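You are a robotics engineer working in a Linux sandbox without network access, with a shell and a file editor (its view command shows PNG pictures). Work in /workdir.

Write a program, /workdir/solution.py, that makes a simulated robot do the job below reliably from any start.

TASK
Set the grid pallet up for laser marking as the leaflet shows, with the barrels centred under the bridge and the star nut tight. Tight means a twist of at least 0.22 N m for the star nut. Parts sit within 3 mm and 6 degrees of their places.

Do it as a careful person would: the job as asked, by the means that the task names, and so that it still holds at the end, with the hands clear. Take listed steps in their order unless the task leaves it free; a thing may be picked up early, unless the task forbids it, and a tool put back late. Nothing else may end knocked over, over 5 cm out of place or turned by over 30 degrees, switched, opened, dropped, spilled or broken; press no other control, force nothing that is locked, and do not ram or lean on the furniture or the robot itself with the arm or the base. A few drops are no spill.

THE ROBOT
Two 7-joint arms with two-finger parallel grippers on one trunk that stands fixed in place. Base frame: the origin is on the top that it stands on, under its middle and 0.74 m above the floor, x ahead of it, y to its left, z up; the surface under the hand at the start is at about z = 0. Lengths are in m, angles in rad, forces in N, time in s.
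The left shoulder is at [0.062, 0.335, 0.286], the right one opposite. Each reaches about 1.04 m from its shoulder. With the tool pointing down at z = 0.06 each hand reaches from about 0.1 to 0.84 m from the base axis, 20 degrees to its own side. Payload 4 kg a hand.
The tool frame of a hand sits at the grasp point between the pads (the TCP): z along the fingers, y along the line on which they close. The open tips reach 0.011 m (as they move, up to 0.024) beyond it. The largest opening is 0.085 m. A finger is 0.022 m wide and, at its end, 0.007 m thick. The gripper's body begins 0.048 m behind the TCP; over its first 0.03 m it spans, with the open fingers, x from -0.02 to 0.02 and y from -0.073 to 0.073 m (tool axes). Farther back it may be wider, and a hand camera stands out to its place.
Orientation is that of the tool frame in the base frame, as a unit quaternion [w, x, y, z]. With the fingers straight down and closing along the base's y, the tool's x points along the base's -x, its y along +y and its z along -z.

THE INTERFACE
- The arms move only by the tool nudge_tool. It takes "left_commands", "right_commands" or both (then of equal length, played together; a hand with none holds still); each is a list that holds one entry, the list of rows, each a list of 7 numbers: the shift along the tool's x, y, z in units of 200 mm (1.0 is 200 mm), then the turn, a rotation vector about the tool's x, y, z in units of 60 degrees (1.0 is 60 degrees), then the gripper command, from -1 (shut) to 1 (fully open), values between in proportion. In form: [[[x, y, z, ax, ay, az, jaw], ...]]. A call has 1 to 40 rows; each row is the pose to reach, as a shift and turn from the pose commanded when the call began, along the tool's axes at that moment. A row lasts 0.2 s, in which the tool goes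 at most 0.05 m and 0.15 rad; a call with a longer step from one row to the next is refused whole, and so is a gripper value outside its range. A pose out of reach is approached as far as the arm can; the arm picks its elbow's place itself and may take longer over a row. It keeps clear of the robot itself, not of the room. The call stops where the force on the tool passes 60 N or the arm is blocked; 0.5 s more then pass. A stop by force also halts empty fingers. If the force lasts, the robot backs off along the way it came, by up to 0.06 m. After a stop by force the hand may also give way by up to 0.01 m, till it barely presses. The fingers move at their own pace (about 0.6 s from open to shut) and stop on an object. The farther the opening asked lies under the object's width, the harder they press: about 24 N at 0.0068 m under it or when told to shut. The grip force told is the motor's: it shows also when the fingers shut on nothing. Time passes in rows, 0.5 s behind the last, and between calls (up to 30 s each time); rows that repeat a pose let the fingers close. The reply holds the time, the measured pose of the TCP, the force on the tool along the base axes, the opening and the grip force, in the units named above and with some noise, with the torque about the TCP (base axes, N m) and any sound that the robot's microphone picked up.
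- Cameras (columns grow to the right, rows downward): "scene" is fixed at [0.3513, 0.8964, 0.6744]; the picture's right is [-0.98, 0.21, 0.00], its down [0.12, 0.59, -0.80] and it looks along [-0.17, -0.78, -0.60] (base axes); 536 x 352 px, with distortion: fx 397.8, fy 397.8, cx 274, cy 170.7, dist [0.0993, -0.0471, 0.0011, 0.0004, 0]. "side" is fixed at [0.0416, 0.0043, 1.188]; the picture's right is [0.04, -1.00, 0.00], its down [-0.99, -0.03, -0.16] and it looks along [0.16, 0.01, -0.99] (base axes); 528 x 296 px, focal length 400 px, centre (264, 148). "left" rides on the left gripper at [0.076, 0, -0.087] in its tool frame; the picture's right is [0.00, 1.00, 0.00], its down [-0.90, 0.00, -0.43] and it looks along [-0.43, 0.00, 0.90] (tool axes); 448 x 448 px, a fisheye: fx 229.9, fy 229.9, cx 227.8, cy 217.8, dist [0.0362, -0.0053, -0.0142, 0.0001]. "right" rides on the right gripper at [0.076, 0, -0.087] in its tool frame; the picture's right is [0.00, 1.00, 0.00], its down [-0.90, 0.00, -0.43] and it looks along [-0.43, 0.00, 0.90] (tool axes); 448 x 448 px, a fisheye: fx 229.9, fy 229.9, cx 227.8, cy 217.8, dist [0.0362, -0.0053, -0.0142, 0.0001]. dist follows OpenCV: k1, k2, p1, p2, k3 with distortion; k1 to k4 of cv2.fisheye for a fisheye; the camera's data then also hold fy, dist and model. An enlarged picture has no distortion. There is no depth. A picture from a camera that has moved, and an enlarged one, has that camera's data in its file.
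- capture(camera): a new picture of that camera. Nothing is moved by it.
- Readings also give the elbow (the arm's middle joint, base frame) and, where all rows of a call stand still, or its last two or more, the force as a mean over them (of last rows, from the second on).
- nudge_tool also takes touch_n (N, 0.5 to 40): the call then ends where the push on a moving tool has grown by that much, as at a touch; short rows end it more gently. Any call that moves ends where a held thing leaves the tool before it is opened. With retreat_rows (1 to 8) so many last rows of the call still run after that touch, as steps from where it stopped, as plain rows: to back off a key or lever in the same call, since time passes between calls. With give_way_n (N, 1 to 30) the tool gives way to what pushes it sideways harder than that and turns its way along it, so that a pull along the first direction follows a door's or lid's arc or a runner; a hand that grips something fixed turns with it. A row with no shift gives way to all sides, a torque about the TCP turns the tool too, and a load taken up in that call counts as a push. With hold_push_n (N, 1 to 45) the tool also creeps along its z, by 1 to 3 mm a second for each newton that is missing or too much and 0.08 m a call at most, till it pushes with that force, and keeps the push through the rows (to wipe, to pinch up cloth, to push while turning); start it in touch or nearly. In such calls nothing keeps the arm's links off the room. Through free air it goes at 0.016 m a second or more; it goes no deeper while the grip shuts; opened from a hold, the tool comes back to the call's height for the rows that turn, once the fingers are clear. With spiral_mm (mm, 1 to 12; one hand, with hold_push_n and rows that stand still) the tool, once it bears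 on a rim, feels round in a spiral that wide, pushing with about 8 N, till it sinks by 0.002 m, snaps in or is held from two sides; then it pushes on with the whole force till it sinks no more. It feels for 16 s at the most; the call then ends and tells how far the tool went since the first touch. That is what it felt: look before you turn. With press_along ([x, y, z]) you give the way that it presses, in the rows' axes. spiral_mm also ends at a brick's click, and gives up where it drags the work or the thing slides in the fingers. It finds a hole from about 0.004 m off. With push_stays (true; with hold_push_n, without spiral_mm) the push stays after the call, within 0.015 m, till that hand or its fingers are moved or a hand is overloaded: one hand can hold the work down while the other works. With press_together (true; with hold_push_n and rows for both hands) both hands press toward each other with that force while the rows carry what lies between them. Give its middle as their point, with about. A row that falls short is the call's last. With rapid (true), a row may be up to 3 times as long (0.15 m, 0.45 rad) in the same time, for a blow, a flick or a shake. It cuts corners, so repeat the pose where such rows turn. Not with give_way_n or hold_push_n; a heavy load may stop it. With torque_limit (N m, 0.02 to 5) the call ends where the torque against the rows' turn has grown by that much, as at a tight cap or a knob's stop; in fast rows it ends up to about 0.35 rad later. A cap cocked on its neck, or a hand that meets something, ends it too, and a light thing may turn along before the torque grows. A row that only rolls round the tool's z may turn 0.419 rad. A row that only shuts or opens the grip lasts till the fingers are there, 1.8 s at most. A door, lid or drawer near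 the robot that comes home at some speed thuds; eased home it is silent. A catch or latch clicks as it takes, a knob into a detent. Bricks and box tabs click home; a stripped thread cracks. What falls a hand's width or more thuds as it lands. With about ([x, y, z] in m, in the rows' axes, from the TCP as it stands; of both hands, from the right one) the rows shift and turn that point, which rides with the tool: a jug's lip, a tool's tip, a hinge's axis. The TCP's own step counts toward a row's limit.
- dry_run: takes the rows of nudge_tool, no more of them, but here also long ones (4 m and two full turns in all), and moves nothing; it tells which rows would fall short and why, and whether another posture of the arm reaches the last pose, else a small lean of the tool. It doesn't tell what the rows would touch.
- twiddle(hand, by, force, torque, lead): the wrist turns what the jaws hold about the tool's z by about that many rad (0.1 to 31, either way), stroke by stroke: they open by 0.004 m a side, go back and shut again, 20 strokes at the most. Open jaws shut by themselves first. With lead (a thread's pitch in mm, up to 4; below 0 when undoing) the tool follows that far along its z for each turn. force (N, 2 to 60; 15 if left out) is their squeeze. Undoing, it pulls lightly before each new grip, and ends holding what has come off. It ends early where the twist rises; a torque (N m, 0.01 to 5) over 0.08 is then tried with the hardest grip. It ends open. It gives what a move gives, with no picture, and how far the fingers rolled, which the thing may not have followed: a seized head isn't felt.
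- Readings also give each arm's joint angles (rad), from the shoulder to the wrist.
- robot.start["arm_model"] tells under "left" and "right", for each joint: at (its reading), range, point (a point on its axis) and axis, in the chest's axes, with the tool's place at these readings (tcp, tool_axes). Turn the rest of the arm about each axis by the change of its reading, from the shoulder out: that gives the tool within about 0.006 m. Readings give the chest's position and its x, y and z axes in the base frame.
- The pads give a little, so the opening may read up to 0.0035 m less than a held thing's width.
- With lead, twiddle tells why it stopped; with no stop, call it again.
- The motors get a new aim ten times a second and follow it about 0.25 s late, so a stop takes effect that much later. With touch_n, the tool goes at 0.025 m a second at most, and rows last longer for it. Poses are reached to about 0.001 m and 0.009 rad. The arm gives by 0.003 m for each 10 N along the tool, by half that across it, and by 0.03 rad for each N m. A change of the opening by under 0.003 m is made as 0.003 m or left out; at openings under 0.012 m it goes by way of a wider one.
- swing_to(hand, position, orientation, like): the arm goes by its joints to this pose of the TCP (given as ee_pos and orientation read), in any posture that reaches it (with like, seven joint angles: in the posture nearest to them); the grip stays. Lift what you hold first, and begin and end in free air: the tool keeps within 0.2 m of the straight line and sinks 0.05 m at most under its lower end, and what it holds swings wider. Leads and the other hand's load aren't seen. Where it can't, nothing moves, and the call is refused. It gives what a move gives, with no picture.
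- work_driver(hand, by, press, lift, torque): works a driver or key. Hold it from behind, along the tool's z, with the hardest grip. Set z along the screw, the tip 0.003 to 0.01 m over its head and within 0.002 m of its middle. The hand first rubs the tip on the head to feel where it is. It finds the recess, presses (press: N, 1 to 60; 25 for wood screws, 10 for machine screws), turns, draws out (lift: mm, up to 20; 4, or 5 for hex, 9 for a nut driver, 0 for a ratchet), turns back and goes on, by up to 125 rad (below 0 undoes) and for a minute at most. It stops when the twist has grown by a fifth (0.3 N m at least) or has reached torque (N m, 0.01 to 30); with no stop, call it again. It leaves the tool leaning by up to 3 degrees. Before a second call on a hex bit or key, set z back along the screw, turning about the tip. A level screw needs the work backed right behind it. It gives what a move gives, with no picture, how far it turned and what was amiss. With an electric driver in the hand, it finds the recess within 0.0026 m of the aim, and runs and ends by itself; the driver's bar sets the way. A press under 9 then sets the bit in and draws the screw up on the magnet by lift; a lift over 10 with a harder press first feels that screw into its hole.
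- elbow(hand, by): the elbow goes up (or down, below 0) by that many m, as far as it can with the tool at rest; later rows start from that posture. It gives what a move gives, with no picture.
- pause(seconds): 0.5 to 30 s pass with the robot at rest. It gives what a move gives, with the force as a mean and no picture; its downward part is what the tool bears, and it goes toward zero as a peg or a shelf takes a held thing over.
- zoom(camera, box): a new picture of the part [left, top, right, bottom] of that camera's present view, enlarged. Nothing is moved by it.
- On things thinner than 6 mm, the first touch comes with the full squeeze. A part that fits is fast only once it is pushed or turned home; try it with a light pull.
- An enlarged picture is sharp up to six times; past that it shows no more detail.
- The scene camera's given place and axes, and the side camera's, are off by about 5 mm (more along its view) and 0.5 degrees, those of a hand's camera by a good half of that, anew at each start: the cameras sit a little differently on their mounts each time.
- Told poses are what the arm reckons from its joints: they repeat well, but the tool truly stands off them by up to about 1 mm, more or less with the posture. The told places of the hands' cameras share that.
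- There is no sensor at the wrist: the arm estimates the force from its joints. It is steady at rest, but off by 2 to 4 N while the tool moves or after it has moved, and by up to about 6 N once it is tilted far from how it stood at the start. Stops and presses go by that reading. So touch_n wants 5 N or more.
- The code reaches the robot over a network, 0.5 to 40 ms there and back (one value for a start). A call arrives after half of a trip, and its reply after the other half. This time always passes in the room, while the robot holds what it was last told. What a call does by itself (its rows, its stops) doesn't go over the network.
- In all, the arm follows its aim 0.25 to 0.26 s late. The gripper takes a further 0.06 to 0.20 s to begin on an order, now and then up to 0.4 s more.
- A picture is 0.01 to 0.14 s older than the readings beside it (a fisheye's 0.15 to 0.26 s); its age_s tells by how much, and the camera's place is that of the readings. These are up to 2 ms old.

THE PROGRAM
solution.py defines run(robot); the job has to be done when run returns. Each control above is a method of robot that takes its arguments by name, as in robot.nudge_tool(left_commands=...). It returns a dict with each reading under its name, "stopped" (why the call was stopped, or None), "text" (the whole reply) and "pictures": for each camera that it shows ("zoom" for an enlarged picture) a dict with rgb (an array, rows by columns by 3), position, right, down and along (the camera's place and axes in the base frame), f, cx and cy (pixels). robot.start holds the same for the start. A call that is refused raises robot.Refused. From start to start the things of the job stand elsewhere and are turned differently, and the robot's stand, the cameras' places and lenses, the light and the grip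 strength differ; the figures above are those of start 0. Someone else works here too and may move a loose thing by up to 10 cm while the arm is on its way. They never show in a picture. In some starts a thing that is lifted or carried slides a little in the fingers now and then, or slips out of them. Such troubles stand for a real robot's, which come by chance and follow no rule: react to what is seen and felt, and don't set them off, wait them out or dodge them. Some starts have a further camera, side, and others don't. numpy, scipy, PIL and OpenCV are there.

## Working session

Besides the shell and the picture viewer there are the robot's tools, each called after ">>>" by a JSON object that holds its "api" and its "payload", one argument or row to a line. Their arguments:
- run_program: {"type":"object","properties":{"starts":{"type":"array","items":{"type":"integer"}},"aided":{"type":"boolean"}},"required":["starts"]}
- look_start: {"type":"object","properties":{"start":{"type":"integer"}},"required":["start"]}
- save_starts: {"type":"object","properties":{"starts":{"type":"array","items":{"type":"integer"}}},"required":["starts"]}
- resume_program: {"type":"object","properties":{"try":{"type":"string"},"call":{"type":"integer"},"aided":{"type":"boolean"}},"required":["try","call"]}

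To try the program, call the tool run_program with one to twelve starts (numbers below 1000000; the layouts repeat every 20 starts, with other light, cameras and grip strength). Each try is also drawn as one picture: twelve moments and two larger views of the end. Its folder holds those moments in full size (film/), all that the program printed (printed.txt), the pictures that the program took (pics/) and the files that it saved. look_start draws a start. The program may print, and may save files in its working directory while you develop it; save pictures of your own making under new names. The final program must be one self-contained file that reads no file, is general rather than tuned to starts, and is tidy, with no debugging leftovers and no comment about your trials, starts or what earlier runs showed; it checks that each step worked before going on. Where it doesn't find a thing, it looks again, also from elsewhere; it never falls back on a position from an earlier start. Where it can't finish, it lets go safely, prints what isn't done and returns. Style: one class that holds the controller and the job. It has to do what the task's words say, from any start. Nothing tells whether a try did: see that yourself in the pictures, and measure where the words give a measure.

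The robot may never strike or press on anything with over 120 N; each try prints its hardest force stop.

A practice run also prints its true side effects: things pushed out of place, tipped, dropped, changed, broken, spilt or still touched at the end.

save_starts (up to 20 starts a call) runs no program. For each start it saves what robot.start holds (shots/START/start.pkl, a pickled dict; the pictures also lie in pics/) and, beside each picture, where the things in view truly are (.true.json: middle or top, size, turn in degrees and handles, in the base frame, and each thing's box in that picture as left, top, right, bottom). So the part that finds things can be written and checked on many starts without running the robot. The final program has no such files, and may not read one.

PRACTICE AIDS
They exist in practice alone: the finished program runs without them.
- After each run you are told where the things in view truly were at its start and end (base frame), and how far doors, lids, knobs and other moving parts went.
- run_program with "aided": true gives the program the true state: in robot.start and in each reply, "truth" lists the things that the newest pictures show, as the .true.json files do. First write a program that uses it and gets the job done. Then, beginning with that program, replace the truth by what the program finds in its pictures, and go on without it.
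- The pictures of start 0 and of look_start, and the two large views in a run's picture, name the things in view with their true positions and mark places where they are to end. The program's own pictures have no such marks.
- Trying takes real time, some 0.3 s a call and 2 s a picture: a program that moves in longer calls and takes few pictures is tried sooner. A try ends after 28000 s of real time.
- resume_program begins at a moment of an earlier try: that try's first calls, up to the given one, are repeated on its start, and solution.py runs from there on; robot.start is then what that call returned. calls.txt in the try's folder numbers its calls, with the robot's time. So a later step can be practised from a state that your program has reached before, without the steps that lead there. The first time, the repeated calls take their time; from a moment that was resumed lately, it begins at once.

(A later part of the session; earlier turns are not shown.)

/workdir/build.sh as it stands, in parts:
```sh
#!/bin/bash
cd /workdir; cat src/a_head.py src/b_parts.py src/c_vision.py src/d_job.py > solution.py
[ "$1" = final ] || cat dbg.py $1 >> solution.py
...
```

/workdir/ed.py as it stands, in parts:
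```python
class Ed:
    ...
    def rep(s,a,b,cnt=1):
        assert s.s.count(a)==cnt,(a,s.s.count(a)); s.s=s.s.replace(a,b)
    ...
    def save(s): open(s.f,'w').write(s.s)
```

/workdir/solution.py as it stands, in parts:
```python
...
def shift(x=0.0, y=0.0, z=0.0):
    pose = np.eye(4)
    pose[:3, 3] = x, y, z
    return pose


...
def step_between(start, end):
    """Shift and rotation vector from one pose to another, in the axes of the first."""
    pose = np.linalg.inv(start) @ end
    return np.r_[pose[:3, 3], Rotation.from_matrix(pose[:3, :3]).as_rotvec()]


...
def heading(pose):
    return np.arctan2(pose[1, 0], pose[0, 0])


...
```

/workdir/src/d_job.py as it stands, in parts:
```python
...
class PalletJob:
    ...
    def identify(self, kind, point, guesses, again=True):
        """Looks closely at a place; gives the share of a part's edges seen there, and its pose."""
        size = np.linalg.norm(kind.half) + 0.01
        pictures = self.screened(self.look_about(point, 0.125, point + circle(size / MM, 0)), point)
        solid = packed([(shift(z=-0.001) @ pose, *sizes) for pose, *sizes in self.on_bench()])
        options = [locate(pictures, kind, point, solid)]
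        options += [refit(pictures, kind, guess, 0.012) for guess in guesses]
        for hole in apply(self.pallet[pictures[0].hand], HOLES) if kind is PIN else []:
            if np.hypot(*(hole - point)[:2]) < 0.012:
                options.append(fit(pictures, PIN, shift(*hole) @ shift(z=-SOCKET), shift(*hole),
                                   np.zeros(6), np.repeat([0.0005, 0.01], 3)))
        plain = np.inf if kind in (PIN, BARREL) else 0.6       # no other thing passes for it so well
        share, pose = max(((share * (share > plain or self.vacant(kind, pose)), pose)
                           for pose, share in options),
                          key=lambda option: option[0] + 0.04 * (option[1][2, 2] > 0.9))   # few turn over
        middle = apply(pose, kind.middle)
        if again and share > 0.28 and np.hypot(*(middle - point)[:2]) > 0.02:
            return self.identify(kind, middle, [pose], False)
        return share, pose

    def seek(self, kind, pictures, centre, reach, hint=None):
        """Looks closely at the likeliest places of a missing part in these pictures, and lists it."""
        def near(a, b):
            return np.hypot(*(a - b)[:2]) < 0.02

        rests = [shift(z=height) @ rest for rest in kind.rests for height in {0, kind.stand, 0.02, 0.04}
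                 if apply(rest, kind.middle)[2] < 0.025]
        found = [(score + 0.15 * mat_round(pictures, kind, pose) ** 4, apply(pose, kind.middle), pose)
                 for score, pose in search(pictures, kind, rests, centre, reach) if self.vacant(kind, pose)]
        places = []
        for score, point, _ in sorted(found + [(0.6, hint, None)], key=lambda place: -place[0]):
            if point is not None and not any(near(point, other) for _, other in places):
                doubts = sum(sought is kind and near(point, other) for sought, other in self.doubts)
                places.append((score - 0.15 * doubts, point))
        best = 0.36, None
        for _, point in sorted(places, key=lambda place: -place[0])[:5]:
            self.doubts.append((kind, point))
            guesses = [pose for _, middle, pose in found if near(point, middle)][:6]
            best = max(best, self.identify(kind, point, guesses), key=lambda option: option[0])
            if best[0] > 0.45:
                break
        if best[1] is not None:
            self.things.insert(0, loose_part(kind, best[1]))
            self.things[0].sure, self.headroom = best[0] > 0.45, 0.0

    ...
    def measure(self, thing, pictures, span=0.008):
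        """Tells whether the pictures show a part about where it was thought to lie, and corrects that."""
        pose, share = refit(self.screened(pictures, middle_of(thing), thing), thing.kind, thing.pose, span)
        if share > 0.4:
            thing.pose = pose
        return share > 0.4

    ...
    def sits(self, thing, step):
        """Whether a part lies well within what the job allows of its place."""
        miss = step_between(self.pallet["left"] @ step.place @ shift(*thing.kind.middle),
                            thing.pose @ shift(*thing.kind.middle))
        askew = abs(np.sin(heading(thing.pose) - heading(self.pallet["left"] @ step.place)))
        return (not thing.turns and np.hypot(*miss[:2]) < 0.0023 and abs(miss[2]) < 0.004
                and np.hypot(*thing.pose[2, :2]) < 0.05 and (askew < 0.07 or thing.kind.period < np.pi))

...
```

```bash
cd /workdir; cat src/a_head.py src/b_parts.py
```

```text
"""Set the grid pallet up for laser marking, in the order of the leaflet.

Four pins go into the ringed holes, the vee block onto the red pins and the nest onto the blue
ones, the tag into the nest, the barrels into the vees, the bridge onto the stud, and the star nut
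is screwed down on it.

The hand cameras are calibrated on the pallet's hole grid. Each part is found by its shape, measured
again in the fingers just above its place, set down by touch and looked at afterwards.
Lengths are in m and angles in rad; a pose is a 4 x 4 matrix.
"""
import itertools
from types import SimpleNamespace

import cv2
import numpy as np
from scipy import ndimage
from scipy.optimize import least_squares
from scipy.spatial import ConvexHull
from scipy.spatial.transform import Rotation

MM = 0.001
HANDS = ("left", "right")
SIDE = {"left": 1, "right": -1}
OTHER = {"left": "right", "right": "left"}


# ------------------------------------------------------------------------------------ geometry

def shift(x=0.0, y=0.0, z=0.0):
    pose = np.eye(4)
    pose[:3, 3] = x, y, z
    return pose


def turn(axis, angle):
    i, j = {"x": (1, 2), "y": (2, 0), "z": (0, 1)}[axis]
    pose = np.eye(4)
    pose[i, i] = pose[j, j] = np.cos(angle)
    pose[j, i], pose[i, j] = np.sin(angle), -np.sin(angle)
    return pose


def twist(step):
    """Pose of a shift and a rotation vector; several steps give several poses."""
    step = np.asarray(step, float)
    pose = np.broadcast_to(np.eye(4), step.shape[:-1] + (4, 4)).copy()
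    pose[..., :3, :3] = Rotation.from_rotvec(step[..., 3:]).as_matrix()
    pose[..., :3, 3] = step[..., :3]
    return pose


def step_between(start, end):
    """Shift and rotation vector from one pose to another, in the axes of the first."""
    pose = np.linalg.inv(start) @ end
    return np.r_[pose[:3, 3], Rotation.from_matrix(pose[:3, :3]).as_rotvec()]


def apply(pose, points):
    return np.asarray(points, float) @ pose[:3, :3].T + pose[:3, 3]


def heading(pose):
    return np.arctan2(pose[1, 0], pose[0, 0])


def apart(a, b):
    """Distance of two poses as seen from above."""
    return np.hypot(*(a[:2, 3] - b[:2, 3]))


def hand_pose(point, yaw, lean=0.0):
    """Fingers down at a point, the camera on the side `yaw`; `lean` lowers the camera's side."""
    return shift(*point) @ turn("z", yaw) @ turn("y", lean) @ turn("x", np.pi)


def tip_reach(width):
    """How far the finger tips stand beyond the TCP at this opening."""
    return 0.024 - 0.057 + np.sqrt(0.057 ** 2 - (width / 2 - 0.0058) ** 2)


def packed(boxes):
    """Boxes, each a pose, half sizes and a rounding added to these, as three arrays."""
    return tuple(np.array(column) for column in zip(*boxes))


def box_distance(points, boxes):
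    """Distance of each point to each of the packed boxes; below 0 inside."""
    poses, halves, roundings = boxes
    beyond = np.abs((points - poses[:, None, :3, 3]) @ poses[:, :3, :3]) - halves[:, None]
    outside = np.sqrt((np.maximum(beyond, 0) ** 2).sum(axis=2))
    return (outside + np.minimum(beyond.max(axis=2), 0)).T - roundings


def rod(start, end, radius):
    """A capsule as a box for box_distance."""
    start, end = np.array(start, float), np.array(end, float)
    pose = shift(*(start + end) / 2)
    pose[:3, :3] = Rotation.align_vectors([end - start], [[0, 0, 1]])[0].as_matrix()
    return pose, (0, 0, np.linalg.norm(end - start) / 2), radius


def finger_boxes(tool, width):
    """The fingers and the gripper's body as boxes that block its camera's view."""
    tip, half = tip_reach(width), width / 2
    boxes = [(tool @ shift(z=-0.075), (0.02, 0.073, 0.027), 0.0)]
    for side in (1, -1):
        boxes += [(tool @ shift(0, side * (half + 0.007), tip - 0.04), (0.011, 0.0065, 0.04), 0.0),
                  (tool @ shift(0, side * (half + 0.025), tip - 0.06), (0.018, 0.02, 0.02), 0.0)]
    return boxes


def hand_balls(width):
    """Balls (x, y, z, radius) in the tool frame that fill the gripper, its camera and the wrist."""
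    tip, half = tip_reach(width), width / 2
    finger = [(x, half + 0.003, tip - 0.003, 0.003) for x in (-0.008, 0, 0.008)]
    finger += [(x, half + 0.0065, tip - z, 0.0065)
               for x in (-0.005, 0.005) for z in (0.013, 0.023, 0.033)]
    finger += [(x, half + 0.016, tip - 0.052, 0.012) for x in (-0.005, 0.005)]
    finger += [(0, 0.034 + half / 2, -0.047, 0.018), (0, 0.052, -0.067, 0.021),
               (0.06, 0.03, -0.153, 0.025)]
    middle = [(0, 0, -0.072, 0.024), (-0.045, 0, -0.1, 0.022), (0.08, 0, -0.1, 0.021)]
    middle += [(0, 0, -z, 0.042) for z in (0.12, 0.16, 0.2, 0.25)]
    return np.vstack([finger, np.array(finger) * (1, -1, 1, 1), middle])


# --------------------------------------------------------------------------------------- parts

def brick(x0, x1, y, z0, z1):
    """Corners of a box, given in mm, that reaches y to either side."""
    return np.array(list(itertools.product((x0, x1), (-y, y), (z0, z1)))) * MM


def circle(radius, z, x=0.0, y=0.0):
    """Points of a level circle, given in mm."""
    angle = np.linspace(0, 2 * np.pi, 24, endpoint=False)
    return np.c_[x + radius * np.cos(angle), y + radius * np.sin(angle), np.full(24, z)] * MM


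def lathed(*rings, x=0.0, y=0.0):
    """An upright round body from its rings (radius, z), given in mm."""
    return np.vstack([circle(radius, z, x, y) for radius, z in rings])


def bore(radius, x):
    """The two rims of a hole through a block that is 20 mm high."""
    return [circle(radius, 20, x), circle(radius, 0, x)[::-1]]


def both_ends(*solids):
    return [solid * (sign, 1, 1) for solid in solids for sign in (1, -1)]


def shape(name, solids, rims, colour, rests=(), period=np.pi, roll=2 * np.pi, **more):
    """A thing as convex solids and as rims: circles that run anticlockwise when they are in view.

    colour is the map of colour_maps that shows it; period and roll are the turns about z and x
    after which it looks the same. rests are its other ways to lie, each with the quarter turns that
    bring it upright. jaws are the ways in which the pads hold it, the usual one first, and stand
    is the height at which its holder bears it.
    """
    corners = np.vstack(solids)
    low, high = corners.min(axis=0), corners.max(axis=0)
    middle = (low + high) / 2
    poses = [pose @ shift(*-middle) for pose in [np.eye(4)] + [pose for pose, _ in rests]]
    same = [turn("z", yaw) @ turn("x", angle) for yaw in np.arange(0, 6.28, period)
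            for angle in np.arange(0, 6.28, roll)]
    return SimpleNamespace(
        name=name, solids=solids, rims=rims, colour=colour, corners=corners, middle=middle,
        half=(high - low) / 2, period=period, same=shift(*middle) @ np.array(same) @ shift(*-middle),
        rests=[shift(z=-apply(pose, corners)[:, 2].min()) @ pose for pose in poses],
        turns=[0] + [turns for _, turns in rests], coloured=colour in ("red", "blue", "yellow", "knob"),
        **{"rounding": 0.0, "axle": None, "stand": 0.0, **more})


def jaw(axes, width, offsets, heights):
    """The lines on which the pads can close, their opening and the spots for their middle, in mm."""
    spots = [(sign * offset * MM, 0, height * MM) for height in heights for offset in offsets
             for sign in ((1, -1) if offset else (1,))]
    return SimpleNamespace(axes=np.vstack([axes, np.negative(axes)]), width=width * MM, spots=spots)


def spokes(count, first=0.0):
    angle = first + np.arange(count) * np.pi / count
    return np.c_[np.cos(angle), np.sin(angle), np.zeros(count)]


def boxes_of(kind, pose):
    """A thing as boxes for box_distance."""
    solids = [kind.corners] if kind.rounding else kind.solids
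    return [(pose @ shift(*(solid.min(axis=0) + solid.max(axis=0)) / 2),
             np.ptp(solid, axis=0) / 2 - kind.rounding, kind.rounding) for solid in solids]


def levelled(kind, pose, up):
    """A pose turned about the part's middle, by the least angle, so that a direction points up."""
    axis = np.cross(pose[:3, :3] @ up / np.linalg.norm(up), Z)
    sine, middle = np.linalg.norm(axis) + 1e-12, apply(pose, kind.middle)
    return shift(*middle) @ twist([0, 0, 0, *axis * np.arcsin(sine) / sine]) @ shift(*-middle) @ pose


def variants(kind, poses):
    """All poses in which a part looks as it does in one of these."""
    return np.vstack([pose @ kind.same for pose in poses])


def bottom_of(kind, pose):
    return apply(pose, kind.corners)[:, 2].min()


def on_end(kind, pose):
    """Whether a round part stands on one of its ends."""
    return kind.axle is not None and abs(pose[2, :3] @ kind.axle) > 0.9


def loose_part(kind, pose):
    """A part that lies at this pose: how far it is from upright, and whether it lies flat."""
    poses = pose @ kind.same
    match = poses[:, 2, :3] @ np.array(kind.rests)[:, 2, :3].T
    index, rest = np.unravel_index(match.argmax(), match.shape)
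    pose, level = poses[index], levelled(kind, poses[index], kind.rests[rest][2, :3])
    change = (level - pose)[:3, :3] @ (np.diag(kind.half) if kind.axle is None else kind.axle * kind.half)
    flat = np.abs(change).max() < 0.002
    if flat:
        sink = min(np.subtract((0, TOP, kind.stand), bottom_of(kind, level)), key=abs)
        pose = shift(z=sink if abs(sink) < 0.003 else 0) @ level
    return SimpleNamespace(kind=kind, pose=pose, rest=kind.rests[rest], turns=kind.turns[rest],
                           flat=flat, placed=False, sure=False)


GRID = np.array(list(itertools.product(np.arange(-60, 61, 40), np.arange(-100, 101, 40))))
TOP = 0.02                      # height of the pallet's face
STUD_TOP = 0.085
SOCKET = 0.012                  # depth of its holes
HOLES = np.c_[GRID * MM, np.full(len(GRID), TOP)]
X, Y, Z = np.eye(3)
LYING, ON_SIDE, OVER = turn("y", np.pi / 2), turn("x", np.pi / 2), turn("x", np.pi)
TUMBLED = [(LYING, 1), (ON_SIDE, 2), (OVER, 2)]

PALLET = shape("pallet", [brick(-92, 92, 130, 0, 20), brick(-12, 12, 152, 0, 9)],
               [circle(6.2, 20, *at) for at in GRID], "metal")
LEAFLET = shape("leaflet", [brick(0, 40, 210, 0, 1)], [], "sheet")
RACK = shape("pin rack", [brick(-85, 85, 15, 0, 13)], [], "grey")
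TRAY = shape("tray", [brick(-108, 108, 30, 0, 5)], [], "sheet")
PIN = shape("locating pin", [lathed((4.65, 0), (6, 1.4), (6, 28.6), (4.65, 30))],
            [circle(4.65, 30), circle(6, 28.6), circle(4.65, 0)[::-1], circle(6, 1.4)[::-1]],
            "steel", [(LYING, 1)], np.pi / 8, np.pi, rounding=0.004, axle=Z,
            jaws=[jaw(spokes(8), 12, [0], [24, 18, 12, 6]), jaw(Z, 30, [0], [15])])
VEE = shape("vee block",
            [brick(-74, 74, 20, 0, 20)] + both_ends(
                np.vstack([brick(19, 30, 20, 19, 20), brick(19, 22, 20, 27, 28)]),
                np.vstack([brick(30, 41, 20, 19, 20), brick(38, 41, 20, 27, 28)])),
            bore(6.5, -60) + bore(5, 0) + bore(6.5, 60), "red", TUMBLED,
            jaws=[jaw(Y, 40, [0, 15, 30, 55], [11]), jaw(Z, 20, [0, 60], [10])])
NEST = shape("plate nest",
             [brick(-50, 50, 19, 0, 20)] + both_ends(
                 brick(49.5, 59.5, 29.5, 0, 22), brick(56, 59.5, 29.5, 0, 26.4),
                 brick(50, 56, 1.5, 0, 26.4) + (0, 0.028, 0),
                 brick(50, 56, 1.5, 0, 26.4) - (0, 0.028, 0)),
             bore(6.5, -40) + bore(6.5, 40), "blue", TUMBLED,
             jaws=[jaw(Y, 38, [0, 20, 32], [11]), jaw(Z, 20, [0, 25], [10])])
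TAG = shape("blank tag", [brick(-55, 55, 25, 0, 3)], [], "yellow", roll=np.pi, stand=0.014,
            jaws=[jaw(Y, 50, [0, 20, 35], [1])])
BARREL = shape("sensor barrel", [apply(LYING, lathed((8, -35), (9, -34), (9, 34), (8, 35)))],
               [apply(LYING, circle(8, 35)), apply(LYING, circle(8, -35)[::-1])],
               "steel", [(LYING, 1)], roll=np.pi / 8, rounding=0.007, axle=X, stand=0.009,
               jaws=[jaw(spokes(8)[:, ::-1], 18, [0, 10, 18, 26], [0]), jaw(X, 70, [0], [0])])
BRIDGE = shape("clamp bridge", [brick(-47, 47, 10, 9, 19)] + both_ends(brick(40, 47, 10, 0, 10)),
               [circle(4.8, 19), brick(-47, 47, 10, 19, 19)[[0, 4, 6, 2]]], "dark", TUMBLED,
               jaws=[jaw(Y, 20, [0, 15, 30], [13]), jaw(Z, 10, [0, 24], [14])])
NUT = shape("star nut",
            [lathed((9, 0), (9, 11)), lathed((12.5, 10), (12.5, 24), (11.3, 25))] + [
                lathed((4.6, 10), (6, 11.4), (6, 22.6), (4.6, 24),
                       x=13 * np.cos(at), y=13 * np.sin(at))
                for at in np.arange(6) * np.pi / 3],
            [], "knob", [(turn("z", np.pi / 2) @ ON_SIDE, 1), (OVER, 2)], np.pi / 3, rounding=0.01,
            jaws=[jaw(spokes(3, np.pi / 6), 34.5, [0], [15]), jaw(spokes(3), 38, [0], [15]),
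                  jaw(Z, 25, [0], [12.5])])
KIT = [(VEE, 1), (NEST, 1), (TAG, 1), (NUT, 1), (BARREL, 2), (BRIDGE, 1), (PIN, 4)]
```

```bash
cd /workdir; cat src/c_vision.py
```

```text
# -------------------------------------------------------------------------------------- vision

def project(picture, points):
    """Pixels of points of the base frame."""
    x, y, z = np.moveaxis((points - picture.pose[:3, 3]) @ picture.pose[:3, :3], -1, 0)
    if picture.fisheye is None:
        scale = picture.f / np.maximum(z, 1e-3)
    else:
        aside = np.hypot(x, y) + 1e-9
        angle = np.minimum(np.arctan2(aside, z), 1.2)
        scale = picture.f * angle * np.polyval([*picture.fisheye[::-1], 1], angle ** 2) / aside
    return np.stack([picture.cx + scale * x, picture.cy + scale * y], axis=-1)


def in_view(picture, points, margin=0.0):
    """Which points lie in the picture and not behind one of the boxes that block its view."""
    pixels = project(picture, points)
    size = np.array(picture.rgb.shape[1::-1])
    seen = ((pixels > 3) & (pixels < size - 4)).all(axis=-1)
    if picture.fisheye is not None:
        seen &= np.linalg.norm(pixels - (picture.cx, picture.cy), axis=-1) < 0.52 * size[0]
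    for pose, half, rounding in picture.blinds:
        eye = (picture.pose[:3, 3] - pose[:3, 3]) @ pose[:3, :3]
        rays = (points - picture.pose[:3, 3]) @ pose[:3, :3] + 1e-9
        half = np.add(half, rounding + margin)
        a, b = (-half - eye) / rays, (half - eye) / rays
        enter, leave = np.minimum(a, b).max(axis=-1), np.maximum(a, b).min(axis=-1)
        seen &= (enter > leave) | (enter > 1) | (leave < 0)
    return seen


def colour_at(picture, points, image=None):
    """What the picture, or an image of its size, shows at points of the base frame."""
    pixels = np.atleast_2d(project(picture, points)).astype(np.float32)
    maps = pixels if pixels.ndim == 3 else pixels[None]
    values = cv2.remap(picture.rgb if image is None else image, maps[..., 0], maps[..., 1],
                       cv2.INTER_LINEAR, borderMode=cv2.BORDER_REPLICATE)
    return values if pixels.ndim == 3 else values[0]


def colour_maps(rgb, pixel):
    """How much each pixel, of this size on the bench, looks like the mat or like a kind of thing."""
    def ramp(value, low, high):
        return np.clip((value - low) / (high - low), 0, 1)

    r, g, b = np.moveaxis(cv2.GaussianBlur(rgb, (0, 0), 0.6), -1, 0)
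    total = r + g + b + 20
    maps = {"red": ramp((r - 2 * g + b) / total, 0.1, 0.4) * ramp((r - b) / total, 0.0, 0.15),
            "blue": ramp((b - np.maximum(r, g)) / total, 0.05, 0.22),
            "yellow": ramp((np.minimum(r, 1.3 * g) - b) / total, 0.08, 0.22)}
    maps["yellow"] *= 1 - ramp((r - 2 * g + b) / total, 0.15, 0.3)
    maps["mat"] = ramp((g - r) / (g + r + 12), 0.07, 0.2) * (1 - maps["blue"])
    maps["grey"] = np.clip(1 - sum(maps.values()), 0, 1)
    on_mat = np.float32(maps["mat"] > 0.9)
    usual = np.median(g[on_mat > 0]) if on_mat.sum() > 500 else 110
    nearby = ((cv2.GaussianBlur(g * on_mat, (0, 0), 7) + 0.05 * usual)
              / (cv2.GaussianBlur(on_mat, (0, 0), 7) + 0.05))
    light = ramp(total / 3 / nearby, 0.7, 0.95)
    maps["metal"], maps["dark"] = maps["grey"] * light, maps["grey"] * (1 - light)
    scale = max(0.0011 / pixel, 1.0)
    calm = scale * ndimage.gaussian_gradient_magnitude(np.log(total), 0.9 * scale) < 0.022
    for name, colour, size in (("steel", "metal", 0.018), ("knob", "yellow", 0.04)):
        # a small part stands out from a wide face of its own colour by its gleams and shades
        inner = ndimage.distance_transform_edt(calm & (maps[colour] > 0.5)) > 1.5 * scale
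        faces = ndimage.label(inner)[0]
        wide = inner & (np.bincount(faces.ravel())[faces] > (size / pixel) ** 2)
        maps[name] = maps[colour] * (1 - cv2.dilate(np.uint8(wide), cv2.getStructuringElement(
            cv2.MORPH_ELLIPSE, (2 * int(3.5 * scale) + 1,) * 2)))
    maps["sheet"] = 1 - maps["mat"]
    return maps


def stencils(kind, pose, cell):
    """Weights over a thing's footprint and over a band around it, for cv2.filter2D."""
    size = int((np.linalg.norm(apply(pose, kind.corners)[:, :2], axis=1).max() + 0.016) / cell)
    body = np.zeros((2 * size + 1,) * 2, np.uint8)
    for solid in kind.solids:
        hull = cv2.convexHull(np.float32(apply(pose, solid)[:, :2] / cell + size))
        cv2.fillConvexPoly(body, np.int32(hull * 16), 1, shift=4)
    inside = ndimage.distance_transform_edt(body) * cell > 0.002
    outside = ndimage.distance_transform_edt(1 - body) * cell
    band = np.float32((outside > 0.003) & (outside < 0.012))
    if kind is PALLET:          # its holes count as much as its outline
        holes = np.int32(np.round(apply(pose, HOLES)[:, :2] / cell + size))
        band[holes[:, 1], holes[:, 0]] = band.sum() / len(holes)
    if kind is LEAFLET:         # only its front edge and its two corners stand on the mat
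        y, x = (np.indices(body.shape) - size) * cell
        depth = x * pose[0, 0] + y * pose[1, 0]
        band *= np.where(depth > 0, 8.0, 1.0) * (depth < 0.02)
    return np.float32(inside / inside.sum()), np.float32(band / band.sum())


def search(pictures, kind, rests, centre, reach, cell=0.002):
    """Likely places of a kind within `reach` (x, y) of a centre, as (score, pose), the best first.

    The pictures are merged into views from straight above, at the height of its top in each rest.
    """
    x, y = (middle + np.arange(-half, half, cell) for middle, half in zip(centre, reach))
    points = np.stack(np.broadcast_arrays(x, y[:, None], TOP), axis=-1)
    weights = []
    for picture in pictures:
        coarse = points[1::3, 1::3]
        distance = np.linalg.norm(coarse - picture.pose[:3, 3], axis=-1)
        weight = in_view(picture, coarse, 0.004) * (picture.pose[2, 3] / distance) ** 3 / distance
        weights.append(cv2.resize(np.float32(weight), (len(x), len(y))) ** 2)

    def from_above(colour, height, unseen):
        level = np.dstack([points[..., :2], np.full(points.shape[:2], height)])
        return (sum(weight * colour_at(picture, level, picture.maps[colour])
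                    for picture, weight in zip(pictures, weights) if weight.any())
                + 0.01 * unseen) / (sum(weights) + 0.01)

    found = []
    for rest in rests:
        corners, disc = apply(rest, kind.corners), on_end(kind, rest)
        alike = from_above(kind.colour, max(corners[:, 2].max() - (0.001 if disc else 0.004), 0), 0.3)
        period = kind.period if rest[2, 2] > 0.9 else np.pi
        count = 1 if disc else max(int(period * np.abs(corners[:, :2]).max() / 0.008), 6)
        yaws = (np.arange(count) / count - 0.5) * period
        best, best_yaw = np.full(alike.shape, -1.0), np.zeros(alike.shape)
        for yaw in np.arange(-0.4, 0.41, 0.02) if kind is LEAFLET else yaws:
            inside, band = stencils(kind, turn("z", yaw) @ rest, cell)
            score = cv2.filter2D(alike, -1, inside - band, borderType=cv2.BORDER_CONSTANT)
            best_yaw[score > best] = yaw
            best = np.maximum(best, score)
        best = cv2.GaussianBlur(best, (0, 0), 0.7)
        peaks = (best == ndimage.maximum_filter(best, int(0.02 / cell))) & (best > 0.2)
        found += [(best[row, column], shift(x[column], y[row]) @ turn("z", best_yaw[row, column]) @ rest)
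                  for row, column in np.argwhere(peaks)]
    return sorted(found, key=lambda place: -place[0])


def mat_round(pictures, kind, pose):
    """The share of a ring round a thing on which one of the pictures shows the bare mat."""
    ring = circle(np.linalg.norm(kind.half) / MM, 0) + apply(pose, kind.middle) * (1, 1, 0)
    return np.max([in_view(picture, ring) * colour_at(picture, ring, picture.maps["mat"])
                   for picture in pictures], axis=0).mean()


def skin(kind, count):
    """Points spread over a kind's surface, about its middle, and their normals."""
    hulls = [ConvexHull(solid) for solid in kind.solids]
    faces = np.vstack([hull.points[hull.simplices] for hull in hulls])
    areas = np.linalg.norm(np.cross(faces[:, 1] - faces[:, 0], faces[:, 2] - faces[:, 0]), axis=1)
    chosen = np.searchsorted(np.cumsum(areas), (np.arange(count) + 0.5) / count * areas.sum())
    points = np.einsum("pc,pci->pi", np.random.default_rng(0).dirichlet(np.ones(3), count), faces[chosen])
    normals = np.vstack([hull.equations for hull in hulls])[chosen, :3]
    beside = np.c_[points + 0.0005 * normals, np.ones(count)]
    bare = np.all([(beside @ hull.equations.T).max(axis=1) > 0 for hull in hulls], axis=0)
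    return points[bare] - kind.middle, normals[bare]


def locate(pictures, kind, centre, solid):
    """The pose of a part that has fallen near a point, and the share of its edges that was found.

    For each way that it can lie, a swarm of poses seeks the one that best fills its silhouettes
    while it rests on the bench or on the solid boxes.
    """
    size = np.linalg.norm(kind.half) + 0.02
    cell, corner = size / 30, np.array([centre[0] - size, centre[1] - size, -0.01])
    counts = 61, 61, int((0.08 + size) / cell)
    points = (corner + cell * np.moveaxis(np.indices(counts), 0, -1)).reshape(61, -1, 3)
    votes = [(in_view(picture, points) * (2 * colour_at(picture, points, picture.maps[kind.colour]) - 1))
             .reshape(counts) for picture in pictures]
    room = np.array([np.minimum(box_distance(part, solid).min(axis=1), part[:, 2])
                     for part in points]).reshape(counts)
    z = points[..., 2].reshape(counts)
    fall = z - cell - np.maximum.accumulate(np.where(room < 0.001, z, -1), axis=2)
    room = np.where(room > 0, np.maximum(room, fall), room)      # only what is under it bears it
    rays = np.array([picture.pose[:3, 3] - centre for picture in pictures])
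    rays /= np.linalg.norm(rays, axis=1, keepdims=True)
    body, normals = skin(kind, 400)

    def merit(middles, turns):
        cells = ((body @ np.swapaxes(turns, 1, 2) + middles[:, None] - corner) / cell).T
        facing = np.abs(normals @ (rays @ turns).transpose(1, 2, 0))
        filled = np.mean([share * ndimage.map_coordinates(vote, cells, order=1)
                          for share, vote in zip(facing, votes)], axis=(0, 1))
        return 2 * filled - 20 * np.abs(ndimage.map_coordinates(room, cells, order=1).min(axis=0))

    random, found = np.random.default_rng(0), []
    for rest, half_turn in itertools.product(kind.rests, (0, np.pi)):
        lever = np.abs(body @ rest[:3, :3].T).mean(axis=0)
        lever = np.r_[1, 1, 1, 2 * np.hypot(lever[[1, 0, 0]], lever[[2, 2, 1]])]
        states = random.uniform((-0.012, -0.012, 0, -0.3, -0.3, 0), (0.012, 0.012, 0.05, 0.3, 0.3, np.pi),
                                (1000, 6)) + (*centre[:2], apply(rest, kind.middle)[2], 0, 0, half_turn)
        for spread in 0.006 * 0.82 ** np.arange(14):
            turns = Rotation.from_euler("xyz", states[:, 3:]).as_matrix() @ rest[:3, :3]
            order = np.argsort(0.05 * np.hypot(*states[:, 3:5].T) - merit(states[:, :3], turns))[:40]
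            states = np.repeat(states[order], 10, axis=0)
            states[1:] += random.normal(0, spread, (399, 6)) * random.random((399, 1)) / lever
        middle, guess, tilt = shift(*states[0, :3]), np.eye(4), min(0.003 / max(kind.half), 0.15)
        guess[:3, :3] = turns[order[0]]
        pose, share = fit(pictures, kind, middle @ guess @ shift(*-kind.middle), middle,
                          (0.002, 0.002, 0.002, tilt, tilt, tilt), (0.004, 0.004, 0.004, 0.1, 0.1, 0.1))
        found.append((merit(apply(pose, [kind.middle]), pose[None, :3, :3])[0] + 0.7 * share
                      + 0.02 * (pose[2, 2] > 0.7), share, pose))
    _, share, pose = max(found, key=lambda place: place[0])
    return pose, share


def outline(picture, kind, pose):
    """Points on the edges of a thing that the picture shows, and their outward pixel normals."""
    def normals_of(pixels):
        along = np.roll(pixels, -1, axis=0) - pixels
        length = np.linalg.norm(along, axis=1) + 1e-9
        return np.c_[along[:, 1], -along[:, 0]] / length[:, None], length

    hulls = []
    for solid in [] if kind is PALLET else kind.solids:
        pixels = project(picture, apply(pose, solid))
        hulls.append(solid[cv2.convexHull(np.float32(pixels), returnPoints=False).ravel()])
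    points, normals = [np.zeros((0, 3))], [np.zeros((0, 2))]
    for index, loop in enumerate(hulls + kind.rims):
        pixels = project(picture, apply(pose, loop))
        if index >= len(hulls) and cv2.contourArea(np.float32(pixels), oriented=True) > 0:
            continue
        normal, length = normals_of(pixels)
        ends = np.r_[0, np.cumsum(length)]
        count = int(np.clip(ends[-1] / 5, 12, 200))
        place = np.interp((np.arange(count) + 0.5) / count * ends[-1], ends, np.arange(len(ends)))
        edge = place.astype(int)
        point = loop[edge] + (np.roll(loop, -1, axis=0) - loop)[edge] * (place - edge)[:, None]
        beside = project(picture, apply(pose, point)) + 1.5 * normal[edge]
        keep = in_view(picture, apply(pose, point))
        for other in hulls if index < len(hulls) else []:
            if other is not loop:
                corners = project(picture, apply(pose, other))
                keep &= np.einsum("pci,ci->pc", beside[:, None] - corners,
                                  normals_of(corners)[0]).max(axis=1) > 0
        points.append(point[keep])
        normals.append(normal[edge][keep])
    return np.vstack(points), np.vstack(normals)


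def edge_finder(picture, kind, blur):
    """A function that tells how strong the kind's edge is at pixels, across given normals."""
    if kind.coloured:
        image = 2.5 * picture.maps[kind.colour][..., None]
    elif kind is PALLET:
        image = 2 * picture.rgb / (cv2.GaussianBlur(picture.rgb, (0, 0), 25) + 15)
    else:
        image = np.log(picture.rgb + 15)
        image = image + 1.5 * (image - image.mean(axis=2, keepdims=True))
    slopes = [blur / 1.2 * ndimage.gaussian_filter(image, (blur, blur, 0), order=order)
              for order in ((0, 1, 0), (1, 0, 0))]

    def strength(pixels, normals):
        maps = np.float32(pixels)
        across = sum(cv2.remap(slope, maps[..., 0], maps[..., 1], cv2.INTER_LINEAR)
                     .reshape(*pixels.shape[:2], -1) * normals[..., axis, None]
                     for axis, slope in enumerate(slopes))
        return np.maximum(-across[..., 0], 0) if kind.coloured else np.linalg.norm(across, axis=-1)

    return strength


def fit(pictures, kind, guess, frame, span, trust):
    """Pose of a thing from its edges, and the share of them that was found.

    The search covers `span` around the guess and `trust` is how far the thing may be expected to
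    stand off it, both as shifts and turns in the axes of `frame`.
    """
    to_frame, trust = np.linalg.inv(frame) @ guess, np.array(trust, float)
    finders = [edge_finder(picture, kind, 1.2) for picture in pictures]

    def edges(step):
        """For each picture that shows enough of the outline: its index, the points and their normals."""
        pose = frame @ twist(step) @ to_frame
        seen = [(index, *outline(picture, kind, pose)) for index, picture in enumerate(pictures)]
        return [edge for edge in seen if len(edge[1]) >= 12]

    def pixels_at(steps, index, points):
        poses = frame @ twist(steps) @ to_frame
        return project(pictures[index],
                       points @ np.swapaxes(poses[:, :3, :3], 1, 2) + poses[:, None, :3, 3])

    def pull(step, index, points, normals):
        """How many pixels each point moves across its edge for a change of the step."""
        pixels = pixels_at(step + np.vstack([np.zeros(6), 1e-4 * np.eye(6)]), index, points)
        return pixels[0], np.einsum("kpi,pi->pk", pixels[1:] - pixels[0], normals) / 1e-4

    def settle(step):
        for window in (max(stride, 6), max(0.6 * stride, 5), 4, 3, 2.5, 2.5):
            offsets, profiles, slopes = np.arange(-window, window + 0.01, 0.25), [], []
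            for index, points, normals in edges(step):
                pixels, slope = pull(step, index, points, normals)
                profiles.append(finders[index](pixels[:, None] + offsets[:, None] * normals[:, None],
                                               normals[:, None]))
                slopes.append(slope)
            if not profiles:
                return 0.0, step
            profile, slope = np.vstack(profiles), np.vstack(slopes)
            peak = (profile * np.exp(-0.5 * (offsets / (1.5 * window)) ** 2)).argmax(axis=1)
            height, miss = profile[np.arange(len(peak)), peak], offsets[peak]
            weight = height ** 2 / (height ** 2 + 0.1 ** 2) * (np.abs(miss) < window)
            change = np.zeros(6)
            for _ in range(4):
                heed = weight / (1 + ((miss - slope @ change) / (0.35 * window)) ** 2) / 4
                change = np.linalg.solve(slope.T * heed @ slope + np.diag(1 / trust ** 2),
                                         slope.T * heed @ miss - step / trust ** 2)
            step = step + change
        return np.mean(weight * np.exp(-0.5 * ((miss - slope @ change) / 1.5) ** 2)), step

    few = [(index, points[::thin], normals[::thin]) for index, points, normals in edges(np.zeros(6))
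           for thin in [len(points) * len(pictures) // 120 + 1]]
    if not few:
        return guess, 0.0
    pace = np.percentile(np.abs(np.vstack([pull(np.zeros(6), *edge)[1] for edge in few])), 85, axis=0)
    for stride in np.arange(3.5, 20):       # pixels from one tried pose to the next
        counts = np.round(np.array(span) * pace / stride).astype(int)
        if np.prod(2 * counts + 1) < 12000:
            break
    steps = np.array(list(itertools.product(
        *[np.linspace(-s, s, 2 * n + 1) if n else [0.0] for s, n in zip(span, counts)])))
    seen = np.hstack([edge_finder(pictures[index], kind, stride / 2.5)(
        pixels_at(steps, index, points), normals[None]) for index, points, normals in few])
    scores = (seen / (seen + 0.1)).mean(axis=1)
    results = []
    while len(results) < 4 and scores.max() > 0:
        step = steps[scores.argmax()]
        results.append(settle(step))
        scores[(np.abs(steps - step) * pace).max(axis=1) < 2.5 * stride] = 0
    share, step = max(results, key=lambda result: result[0], default=(0.0, np.zeros(6)))
    pose = frame @ twist(step) @ to_frame
    if len(pictures) > 1:       # views disagree by up to a millimetre, so each is judged by itself
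        body = apply(pose, skin(kind, 100)[0] + kind.middle)
        span, trust = (0.0015, 0.0015, 0, 0, 0, 0), (0.001, 0.001, 0.0005, 0.01, 0.01, 0.01)
        share = np.mean([fit([picture], kind, pose, frame, span, trust)[1]
                         * min(in_view(picture, body).mean() / 0.6, 1.0) for picture in pictures])
    return pose, share


def refit(pictures, kind, pose, span, rise=0.0):
    """Pose of a part that lies within `span` of this pose, and the share of its edges that was found.

    Several views also tell its tilt and its height, which may be off by as much as `rise`.
    """
    radius = np.linalg.norm(pose[:2, :3] * kind.half, axis=0).max()
    yaw = 0 if on_end(kind, pose) else min(0.008 / radius, 0.3)
    height, tilt = (max(rise, 0.002), 0.02) if len(pictures) > 1 else (0.0002, 0.002)
    return fit(pictures, kind, pose, shift(*apply(pose, kind.middle)), (span, span, rise, 0, 0, yaw),
               (0.02, 0.02, height, tilt, tilt, yaw + 0.001))
```

```bash
cd /workdir; cp -r src src_v8; cat ed.py; cat dbg.py; cat sm.py
```

```text
class Ed:
    def __init__(s,f): s.f=f; s.s=open(f).read()
    def rep(s,a,b,cnt=1):
        assert s.s.count(a)==cnt,(a,s.s.count(a)); s.s=s.s.replace(a,b)
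    def between(s,a,b,new):
        assert s.s.count(a)==1,(a,s.s.count(a))
        i=s.s.index(a); j=s.s.index(b,i); s.s=s.s[:i]+new+s.s[j:]
    def save(s): open(s.f,'w').write(s.s)

# ===== dev only
import pickle as _pk, time as _tm, sys as _sys
np.set_printoptions(precision=1,suppress=True,linewidth=200)
_J=[None]; _FITS=[]; _TRUTH={}; _SEEK=[]; _Q=[0]
_F=open('log.txt','w')
def _log(*a): print('%6.1f'%_J[0].readings['clock'],*a,file=_F,flush=True)
def _yaw(P): return np.degrees(heading(P))
def _desc(k,P): return '%s yaw %.1f tilt %.1f'%(apply(P,k.middle)*1e3,_yaw(P),np.degrees(np.arccos(np.clip(P[2,2],-1,1))))
def _true(k,P,tr):
    tr=[t for t in tr or [] if t['name']==k.name]
    if not tr: return ''
    t=min(tr,key=lambda t:np.linalg.norm(apply(P,k.middle)-t['centre']))
    return '| true %s yaw %s tilt %s'%(np.array(t['centre'])*1e3,t['yaw'],t['tilt'])
def _pk1(p): return dict(data=p.data,pose=p.pose,gain=_J[0].gain[p.hand],blinds=p.blinds,hand=p.hand)
_fit0=fit
def fit(pictures,kind,guess,frame,span,trust):
    P,sh=_fit0(pictures,kind,guess,frame,span,trust)
    if _Q[0]: return P,sh
    st=step_between(frame,P@np.linalg.inv(guess)@frame)*1e3
    _log('   fit#%d'%len(_FITS),kind.name[-6:],'x%d'%len(pictures) if len(pictures)>1 else '','share %.2f'%sh,'step',st,'' if kind is PALLET else _desc(kind,P)+_true(kind,P,_TRUTH.get('t')))
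    _FITS.append(dict(_pk1(pictures[0]),all=[_pk1(p) for p in pictures],kind=kind.name,guess=guess,frame=frame,span=span,trust=trust,P=P,share=sh,truth=_TRUTH.get('t'),clock=_J[0].readings['clock']))
    return P,sh
_loc0=locate
def locate(pictures,kind,centre,solid):
    _Q[0]=1; P,sh=_loc0(pictures,kind,centre,solid); _Q[0]=0
    _log('   locate#%d'%len(_FITS),kind.name[-6:],'at',centre*1e3,'share %.2f'%sh,_desc(kind,P)+_true(kind,P,_TRUTH.get('t')))
    _FITS.append(dict(_pk1(pictures[0]),all=[_pk1(p) for p in pictures],kind=kind.name,centre=centre,solid=solid,P=P,share=sh,truth=_TRUTH.get('t'),clock=_J[0].readings['clock']))
    return P,sh
class _R:
    def __init__(s,r): s.r=r; s.start=r.start; s.Refused=r.Refused
    def __getattr__(s,n):
        def f(**kw):
            try: r=getattr(s.r,n)(**kw)
            except s.r.Refused as x: _log('REFUSED',n,str(x)[:200]); raise
            if n=='swing_to' and r['stopped']: _log('SWINGSTOP',r['stopped'][:200])
            if r.get('truth') and n in('zoom','capture'): _TRUTH['t']=r['truth']['things'] if isinstance(r['truth'],dict) else r['truth']
            o={k:v for k,v in kw.items() if 'commands' not in k and k not in('position','orientation','like')}
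            if n=='twiddle' or 'spiral_mm' in kw: h=kw.get('hand') or ('left' if 'left_commands' in kw else 'right'); _log('  ',n,np.array(r[h+'_ee_pos'])*1e3,'F',r[h+'_wrist_force'],'w %.1f'%(r[h+'_width']*1e3),(r['stopped'] or '')[:75],[(k[-14:],v) for k,v in r.items() if 'since' in k or 'rolled' in k or 'sound' in k])
            elif n=='nudge_tool' and (r['stopped'] or 'touch_n' in kw or 'sound' in r['text'].lower()):
                h='left' if 'left_commands' in kw else 'right'
                _log('   nudge',o,'->',(r['stopped'] or '').replace('stopped in ','').replace('the force on the tool changed by as much as was asked','TOUCH').split(';')[0],np.array(r[h+'_ee_pos'])*1e3,'F',r[h+'_wrist_force'],'w %.1f'%(r[h+'_width']*1e3),[l for l in r['text'].split('\n') if 'sound' in l.lower()] or '')
            return r
        return f
def _wrap(name,after,before=None):
    f0=getattr(PalletJob,name)
    def f(s,*a,**k):
        if before: before(s,a)
        t=_tm.process_time(); r=f0(s,*a,**k); after(s,a,k,r,_tm.process_time()-t); return r
    setattr(PalletJob,name,f)
def _parts(s): return ' '.join('%s%s%s'%(x.kind.name.split()[-1][:2],np.int32(middle_of(x)*1e3),'' if not x.turns and x.flat else 'T%d%s'%(x.turns,'' if x.flat else 't')) for x in s.things if not x.placed)
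_wrap('next_move',lambda s,a,k,r,t:_log('  NOPLAN',a[0].kind.name) if r is None else _log('  plan',a[0].kind.name,'FINAL' if r.step else 'DETOUR %s'%(r.goal[:2,3]*1e3),'cost %.1f'%r.cost,r.hand,'lean %.2f>%.2f'%(lean_of(r.pick),lean_of(r.goal@r.grip)),'w %d open %d'%(r.width*1e3,r.opening*1e3),'grip',r.grip[:3,3]*1e3,'q7 %.1f'%s.posture(r.hand,r.pick)[5],'%.1f'%s.posture(r.hand,r.goal@r.grip)[5],'cpu %.1f'%t))
_wrap('find_bench',lambda s,a,k,r,t:_log('parts',_parts(s)))
def _sk(s,a): _SEEK.append(dict(kind=a[0].name,pics=[_pk1(p) for p in a[1]],centre=a[2],reach=a[3],truth=_TRUTH.get('t'),boxes=s.on_bench(),out=s.keep_out+s.tall,pallet=s.pallet,clock=s.readings['clock'])); _log('SEEK#%d'%(len(_SEEK)-1),a[0].name,'truth',[(np.int32(np.array(t['centre'])*1e3).tolist(),t['yaw'],t['tilt']) for t in _TRUTH.get('t') or [] if t['name']==a[0].name])
_wrap('seek',lambda s,a,k,r,t:_log('   sought',_parts(s)[:60]),_sk)
_wrap('travel',lambda s,a,k,r,t:(r and np.linalg.norm(s.elbow(a[0],a[1])-s.readings[a[0]+'_elbow'])<0.2) or _log('  TRAVEL',a[0],r,step_between(s.tool(a[0]),a[1])*1e3,'elbow z %.2f off %.2f'%(s.readings[a[0]+'_elbow'][2],np.linalg.norm(s.elbow(a[0],a[1])-s.readings[a[0]+'_elbow']))))
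_wrap('travel',lambda s,a,k,r,t:_log('   Q',a[0],s.readings[a[0]+'_joint angles'][:3],'model %.2f %.2f'%tuple(s.posture(a[0],s.tool(a[0]))[:2]*(-SIDE[a[0]],1))))
_wrap('swing',lambda s,a,k,r,t:_log('UNWIND',a[0],r,s.readings[a[0]+'_joint angles'][:3]),lambda s,a:_log('   before',s.readings[a[0]+'_joint angles'][:3]))
_wrap('settle',lambda s,a,k,r,t:_log('   settle',step_between(s.tool(a[0]),a[1])*1e3))
_wrap('lower',lambda s,a,k,r,t:_log('   lower left %.1f'%(r*1e3)))
_wrap('set_jaws',lambda s,a,k,r,t:_log('   jaws %.1f -> %.1f'%(a[1]*1e3,s.readings[a[0]+'_width']*1e3),'N',s.readings[a[0]+'_finger_force']))
_wrap('work_on',lambda s,a,k,r,t:a[0].thing and _log('PUT',a[0].kind.name,'tries',a[0].tries))
_wrap('recover',lambda s,a,k,r,t:0,lambda s,a:_log('SLIP',s.held.kind.name,'tool',s.tool(a[0])[:3,3]*1e3))
_wrap('lose',lambda s,a,k,r,t:0,lambda s,a:_log('LOST',a[0].kind.name,'at',middle_of(a[0])*1e3))
_wrap('lay_aside',lambda s,a,k,r,t:0,lambda s,a:_log('ASIDE',s.held.kind.name))
_wrap('review',lambda s,a,k,r,t:0,lambda s,a:_log('REVIEW'))
_wrap('tighten',lambda s,a,k,r,t:0,lambda s,a:_log('   seat z %.1f'%((s.held.pose[2,3]+(s.tool(a[0])-s.tool(a[0])@np.linalg.inv(s.held.grip))[2,3])*1e3)))
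def _dump(): _pk.dump(_FITS,open('fits.pkl','wb')); _pk.dump(_SEEK,open('seek.pkl','wb'))
def run(robot):
    j=PalletJob(_R(robot)); _J[0]=j
    try: j.run()
    except Exception:
        import traceback; traceback.print_exc(file=_sys.stdout)
    _dump()
# summary of runs: python3 sm.py 018 [-v]
import sys,glob,re
for f in sorted(glob.glob('runs/%s*/log.txt'%sys.argv[1]),key=lambda f:int(f.split('start')[1].split('/')[0])):
    L=open(f).read().split('\n'); ev=[]; el=0
    for l in L:
        w=l.split()
        if len(w)<2: continue
        if w[1]=='TRAVEL' and w[3]=='True': el=max(el,float(w[-1])); continue
        if w[1]=='TRAVEL' and 'INJECT' in ev[-1:][0:1].__repr__(): continue
        if w[1] in('SLIP','LOST','ASIDE','TRAVEL','NOPLAN','INJECT','REFUSED','SWINGSTOP') or w[1]=='UNWIND' and float(w[0])>30: ev.append('%s:%s@%d'%(w[1],w[3][:3] if w[1]!='TRAVEL' else w[3],float(w[0])))
        elif w[1]=='plan' and 'DETOUR' in l and not (ev and ev[-1].startswith('DET')): ev.append('DET@%d'%float(w[0]))
        elif w[1]=='nudge_tool': ev.append('SPIRAL@%d'%float(w[0]))
        elif w[1].startswith('locate'): ev.append('loc'+re.search(r'share (\S+)',l)[1][1:])
        elif '-l' in sys.argv and w[1].startswith('fit') and float(re.search(r'share (\S+)',l)[1])<0.42: ev.append('low:%s%s%s'%(w[1][3:],w[2][-3:],re.search(r'share (\S+)',l)[1][1:]))
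        elif w[1]=='nudge' and "'touch_n': 14" in l: ev.append('PUSH@%d'%float(w[0]))
        elif w[1]=='nudge' and 'touch_n' not in l: ev.append('STOP@%d'%float(w[0]))
    n=sum(l.split()[1:2]==['PUT'] for l in L); pr=open(f.replace('log.txt','printed.txt')).read().strip()
    print(f.split('/')[1],'put',n,'elb',el,'t',L[-2].split()[0],' '.join(ev),pr[-300:])
```

```bash
cd /workdir; python3 - <<'E'
from ed import Ed
e=Ed('src/b_parts.py')
e.rep('''def loose_part(kind, pose):
    """A part that lies at this pose: how far it is from upright, and whether it lies flat."""''',
'''def loose_part(kind, pose, seen_by="left"):
    """A part that a hand's camera shows at this pose: how far it is from upright, and if it lies flat."""''')
e.rep('''flat=flat, placed=False, sure=False)''','''flat=flat, seen_by=seen_by, placed=False, sure=False)''')
e.save()
e=Ed('src/d_job.py')
e.rep('''"""Looks closely at a place; gives the share of a part's edges seen there, and its pose."""''',
'''"""Looks closely at a place; gives the share of a part's edges seen there, and the part."""''')
e.rep('''            return self.identify(kind, middle, [pose], False)
        return share, pose
''','''            return self.identify(kind, middle, [pose], False)
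        return share, loose_part(kind, pose, pictures[0].hand)
''')
e.rep('''            self.things.insert(0, loose_part(kind, best[1]))
''','''            self.things.insert(0, best[1])
''')
e.rep('''            thing.pose = pose
        return share > 0.4''','''            thing.pose, thing.seen_by = pose, pictures[0].hand
        return share > 0.4''')
e.rep('''        miss = step_between(self.pallet["left"] @ step.place @ shift(*thing.kind.middle),
                            thing.pose @ shift(*thing.kind.middle))
        askew = abs(np.sin(heading(thing.pose) - heading(self.pallet["left"] @ step.place)))
''','''        place, middle = self.pallet[thing.seen_by] @ step.place, shift(*thing.kind.middle)
        miss = step_between(place @ middle, thing.pose @ middle)
        askew = abs(np.sin(heading(thing.pose) - heading(place)))
''')
e.save()
E
grep -n "identify" *.py | grep -v solution.py | head; ./build.sh; awk 'length>110' solution.py | grep -v "_log\|_wrap\|_FITS" | head
```

```text
1593 solution.py
def _desc(k,P): return '%s yaw %.1f tilt %.1f'%(apply(P,k.middle)*1e3,_yaw(P),np.degrees(np.arccos(np.clip(P[2,2],-1,1))))
            if r.get('truth') and n in('zoom','capture'): _TRUTH['t']=r['truth']['things'] if isinstance(r['truth'],dict) else r['truth']
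def _parts(s): return ' '.join('%s%s%s'%(x.kind.name.split()[-1][:2],np.int32(middle_of(x)*1e3),'' if not x.turns and x.flat else 'T%d%s'%(x.turns,'' if x.flat else 't')) for x in s.things if not x.placed)
```

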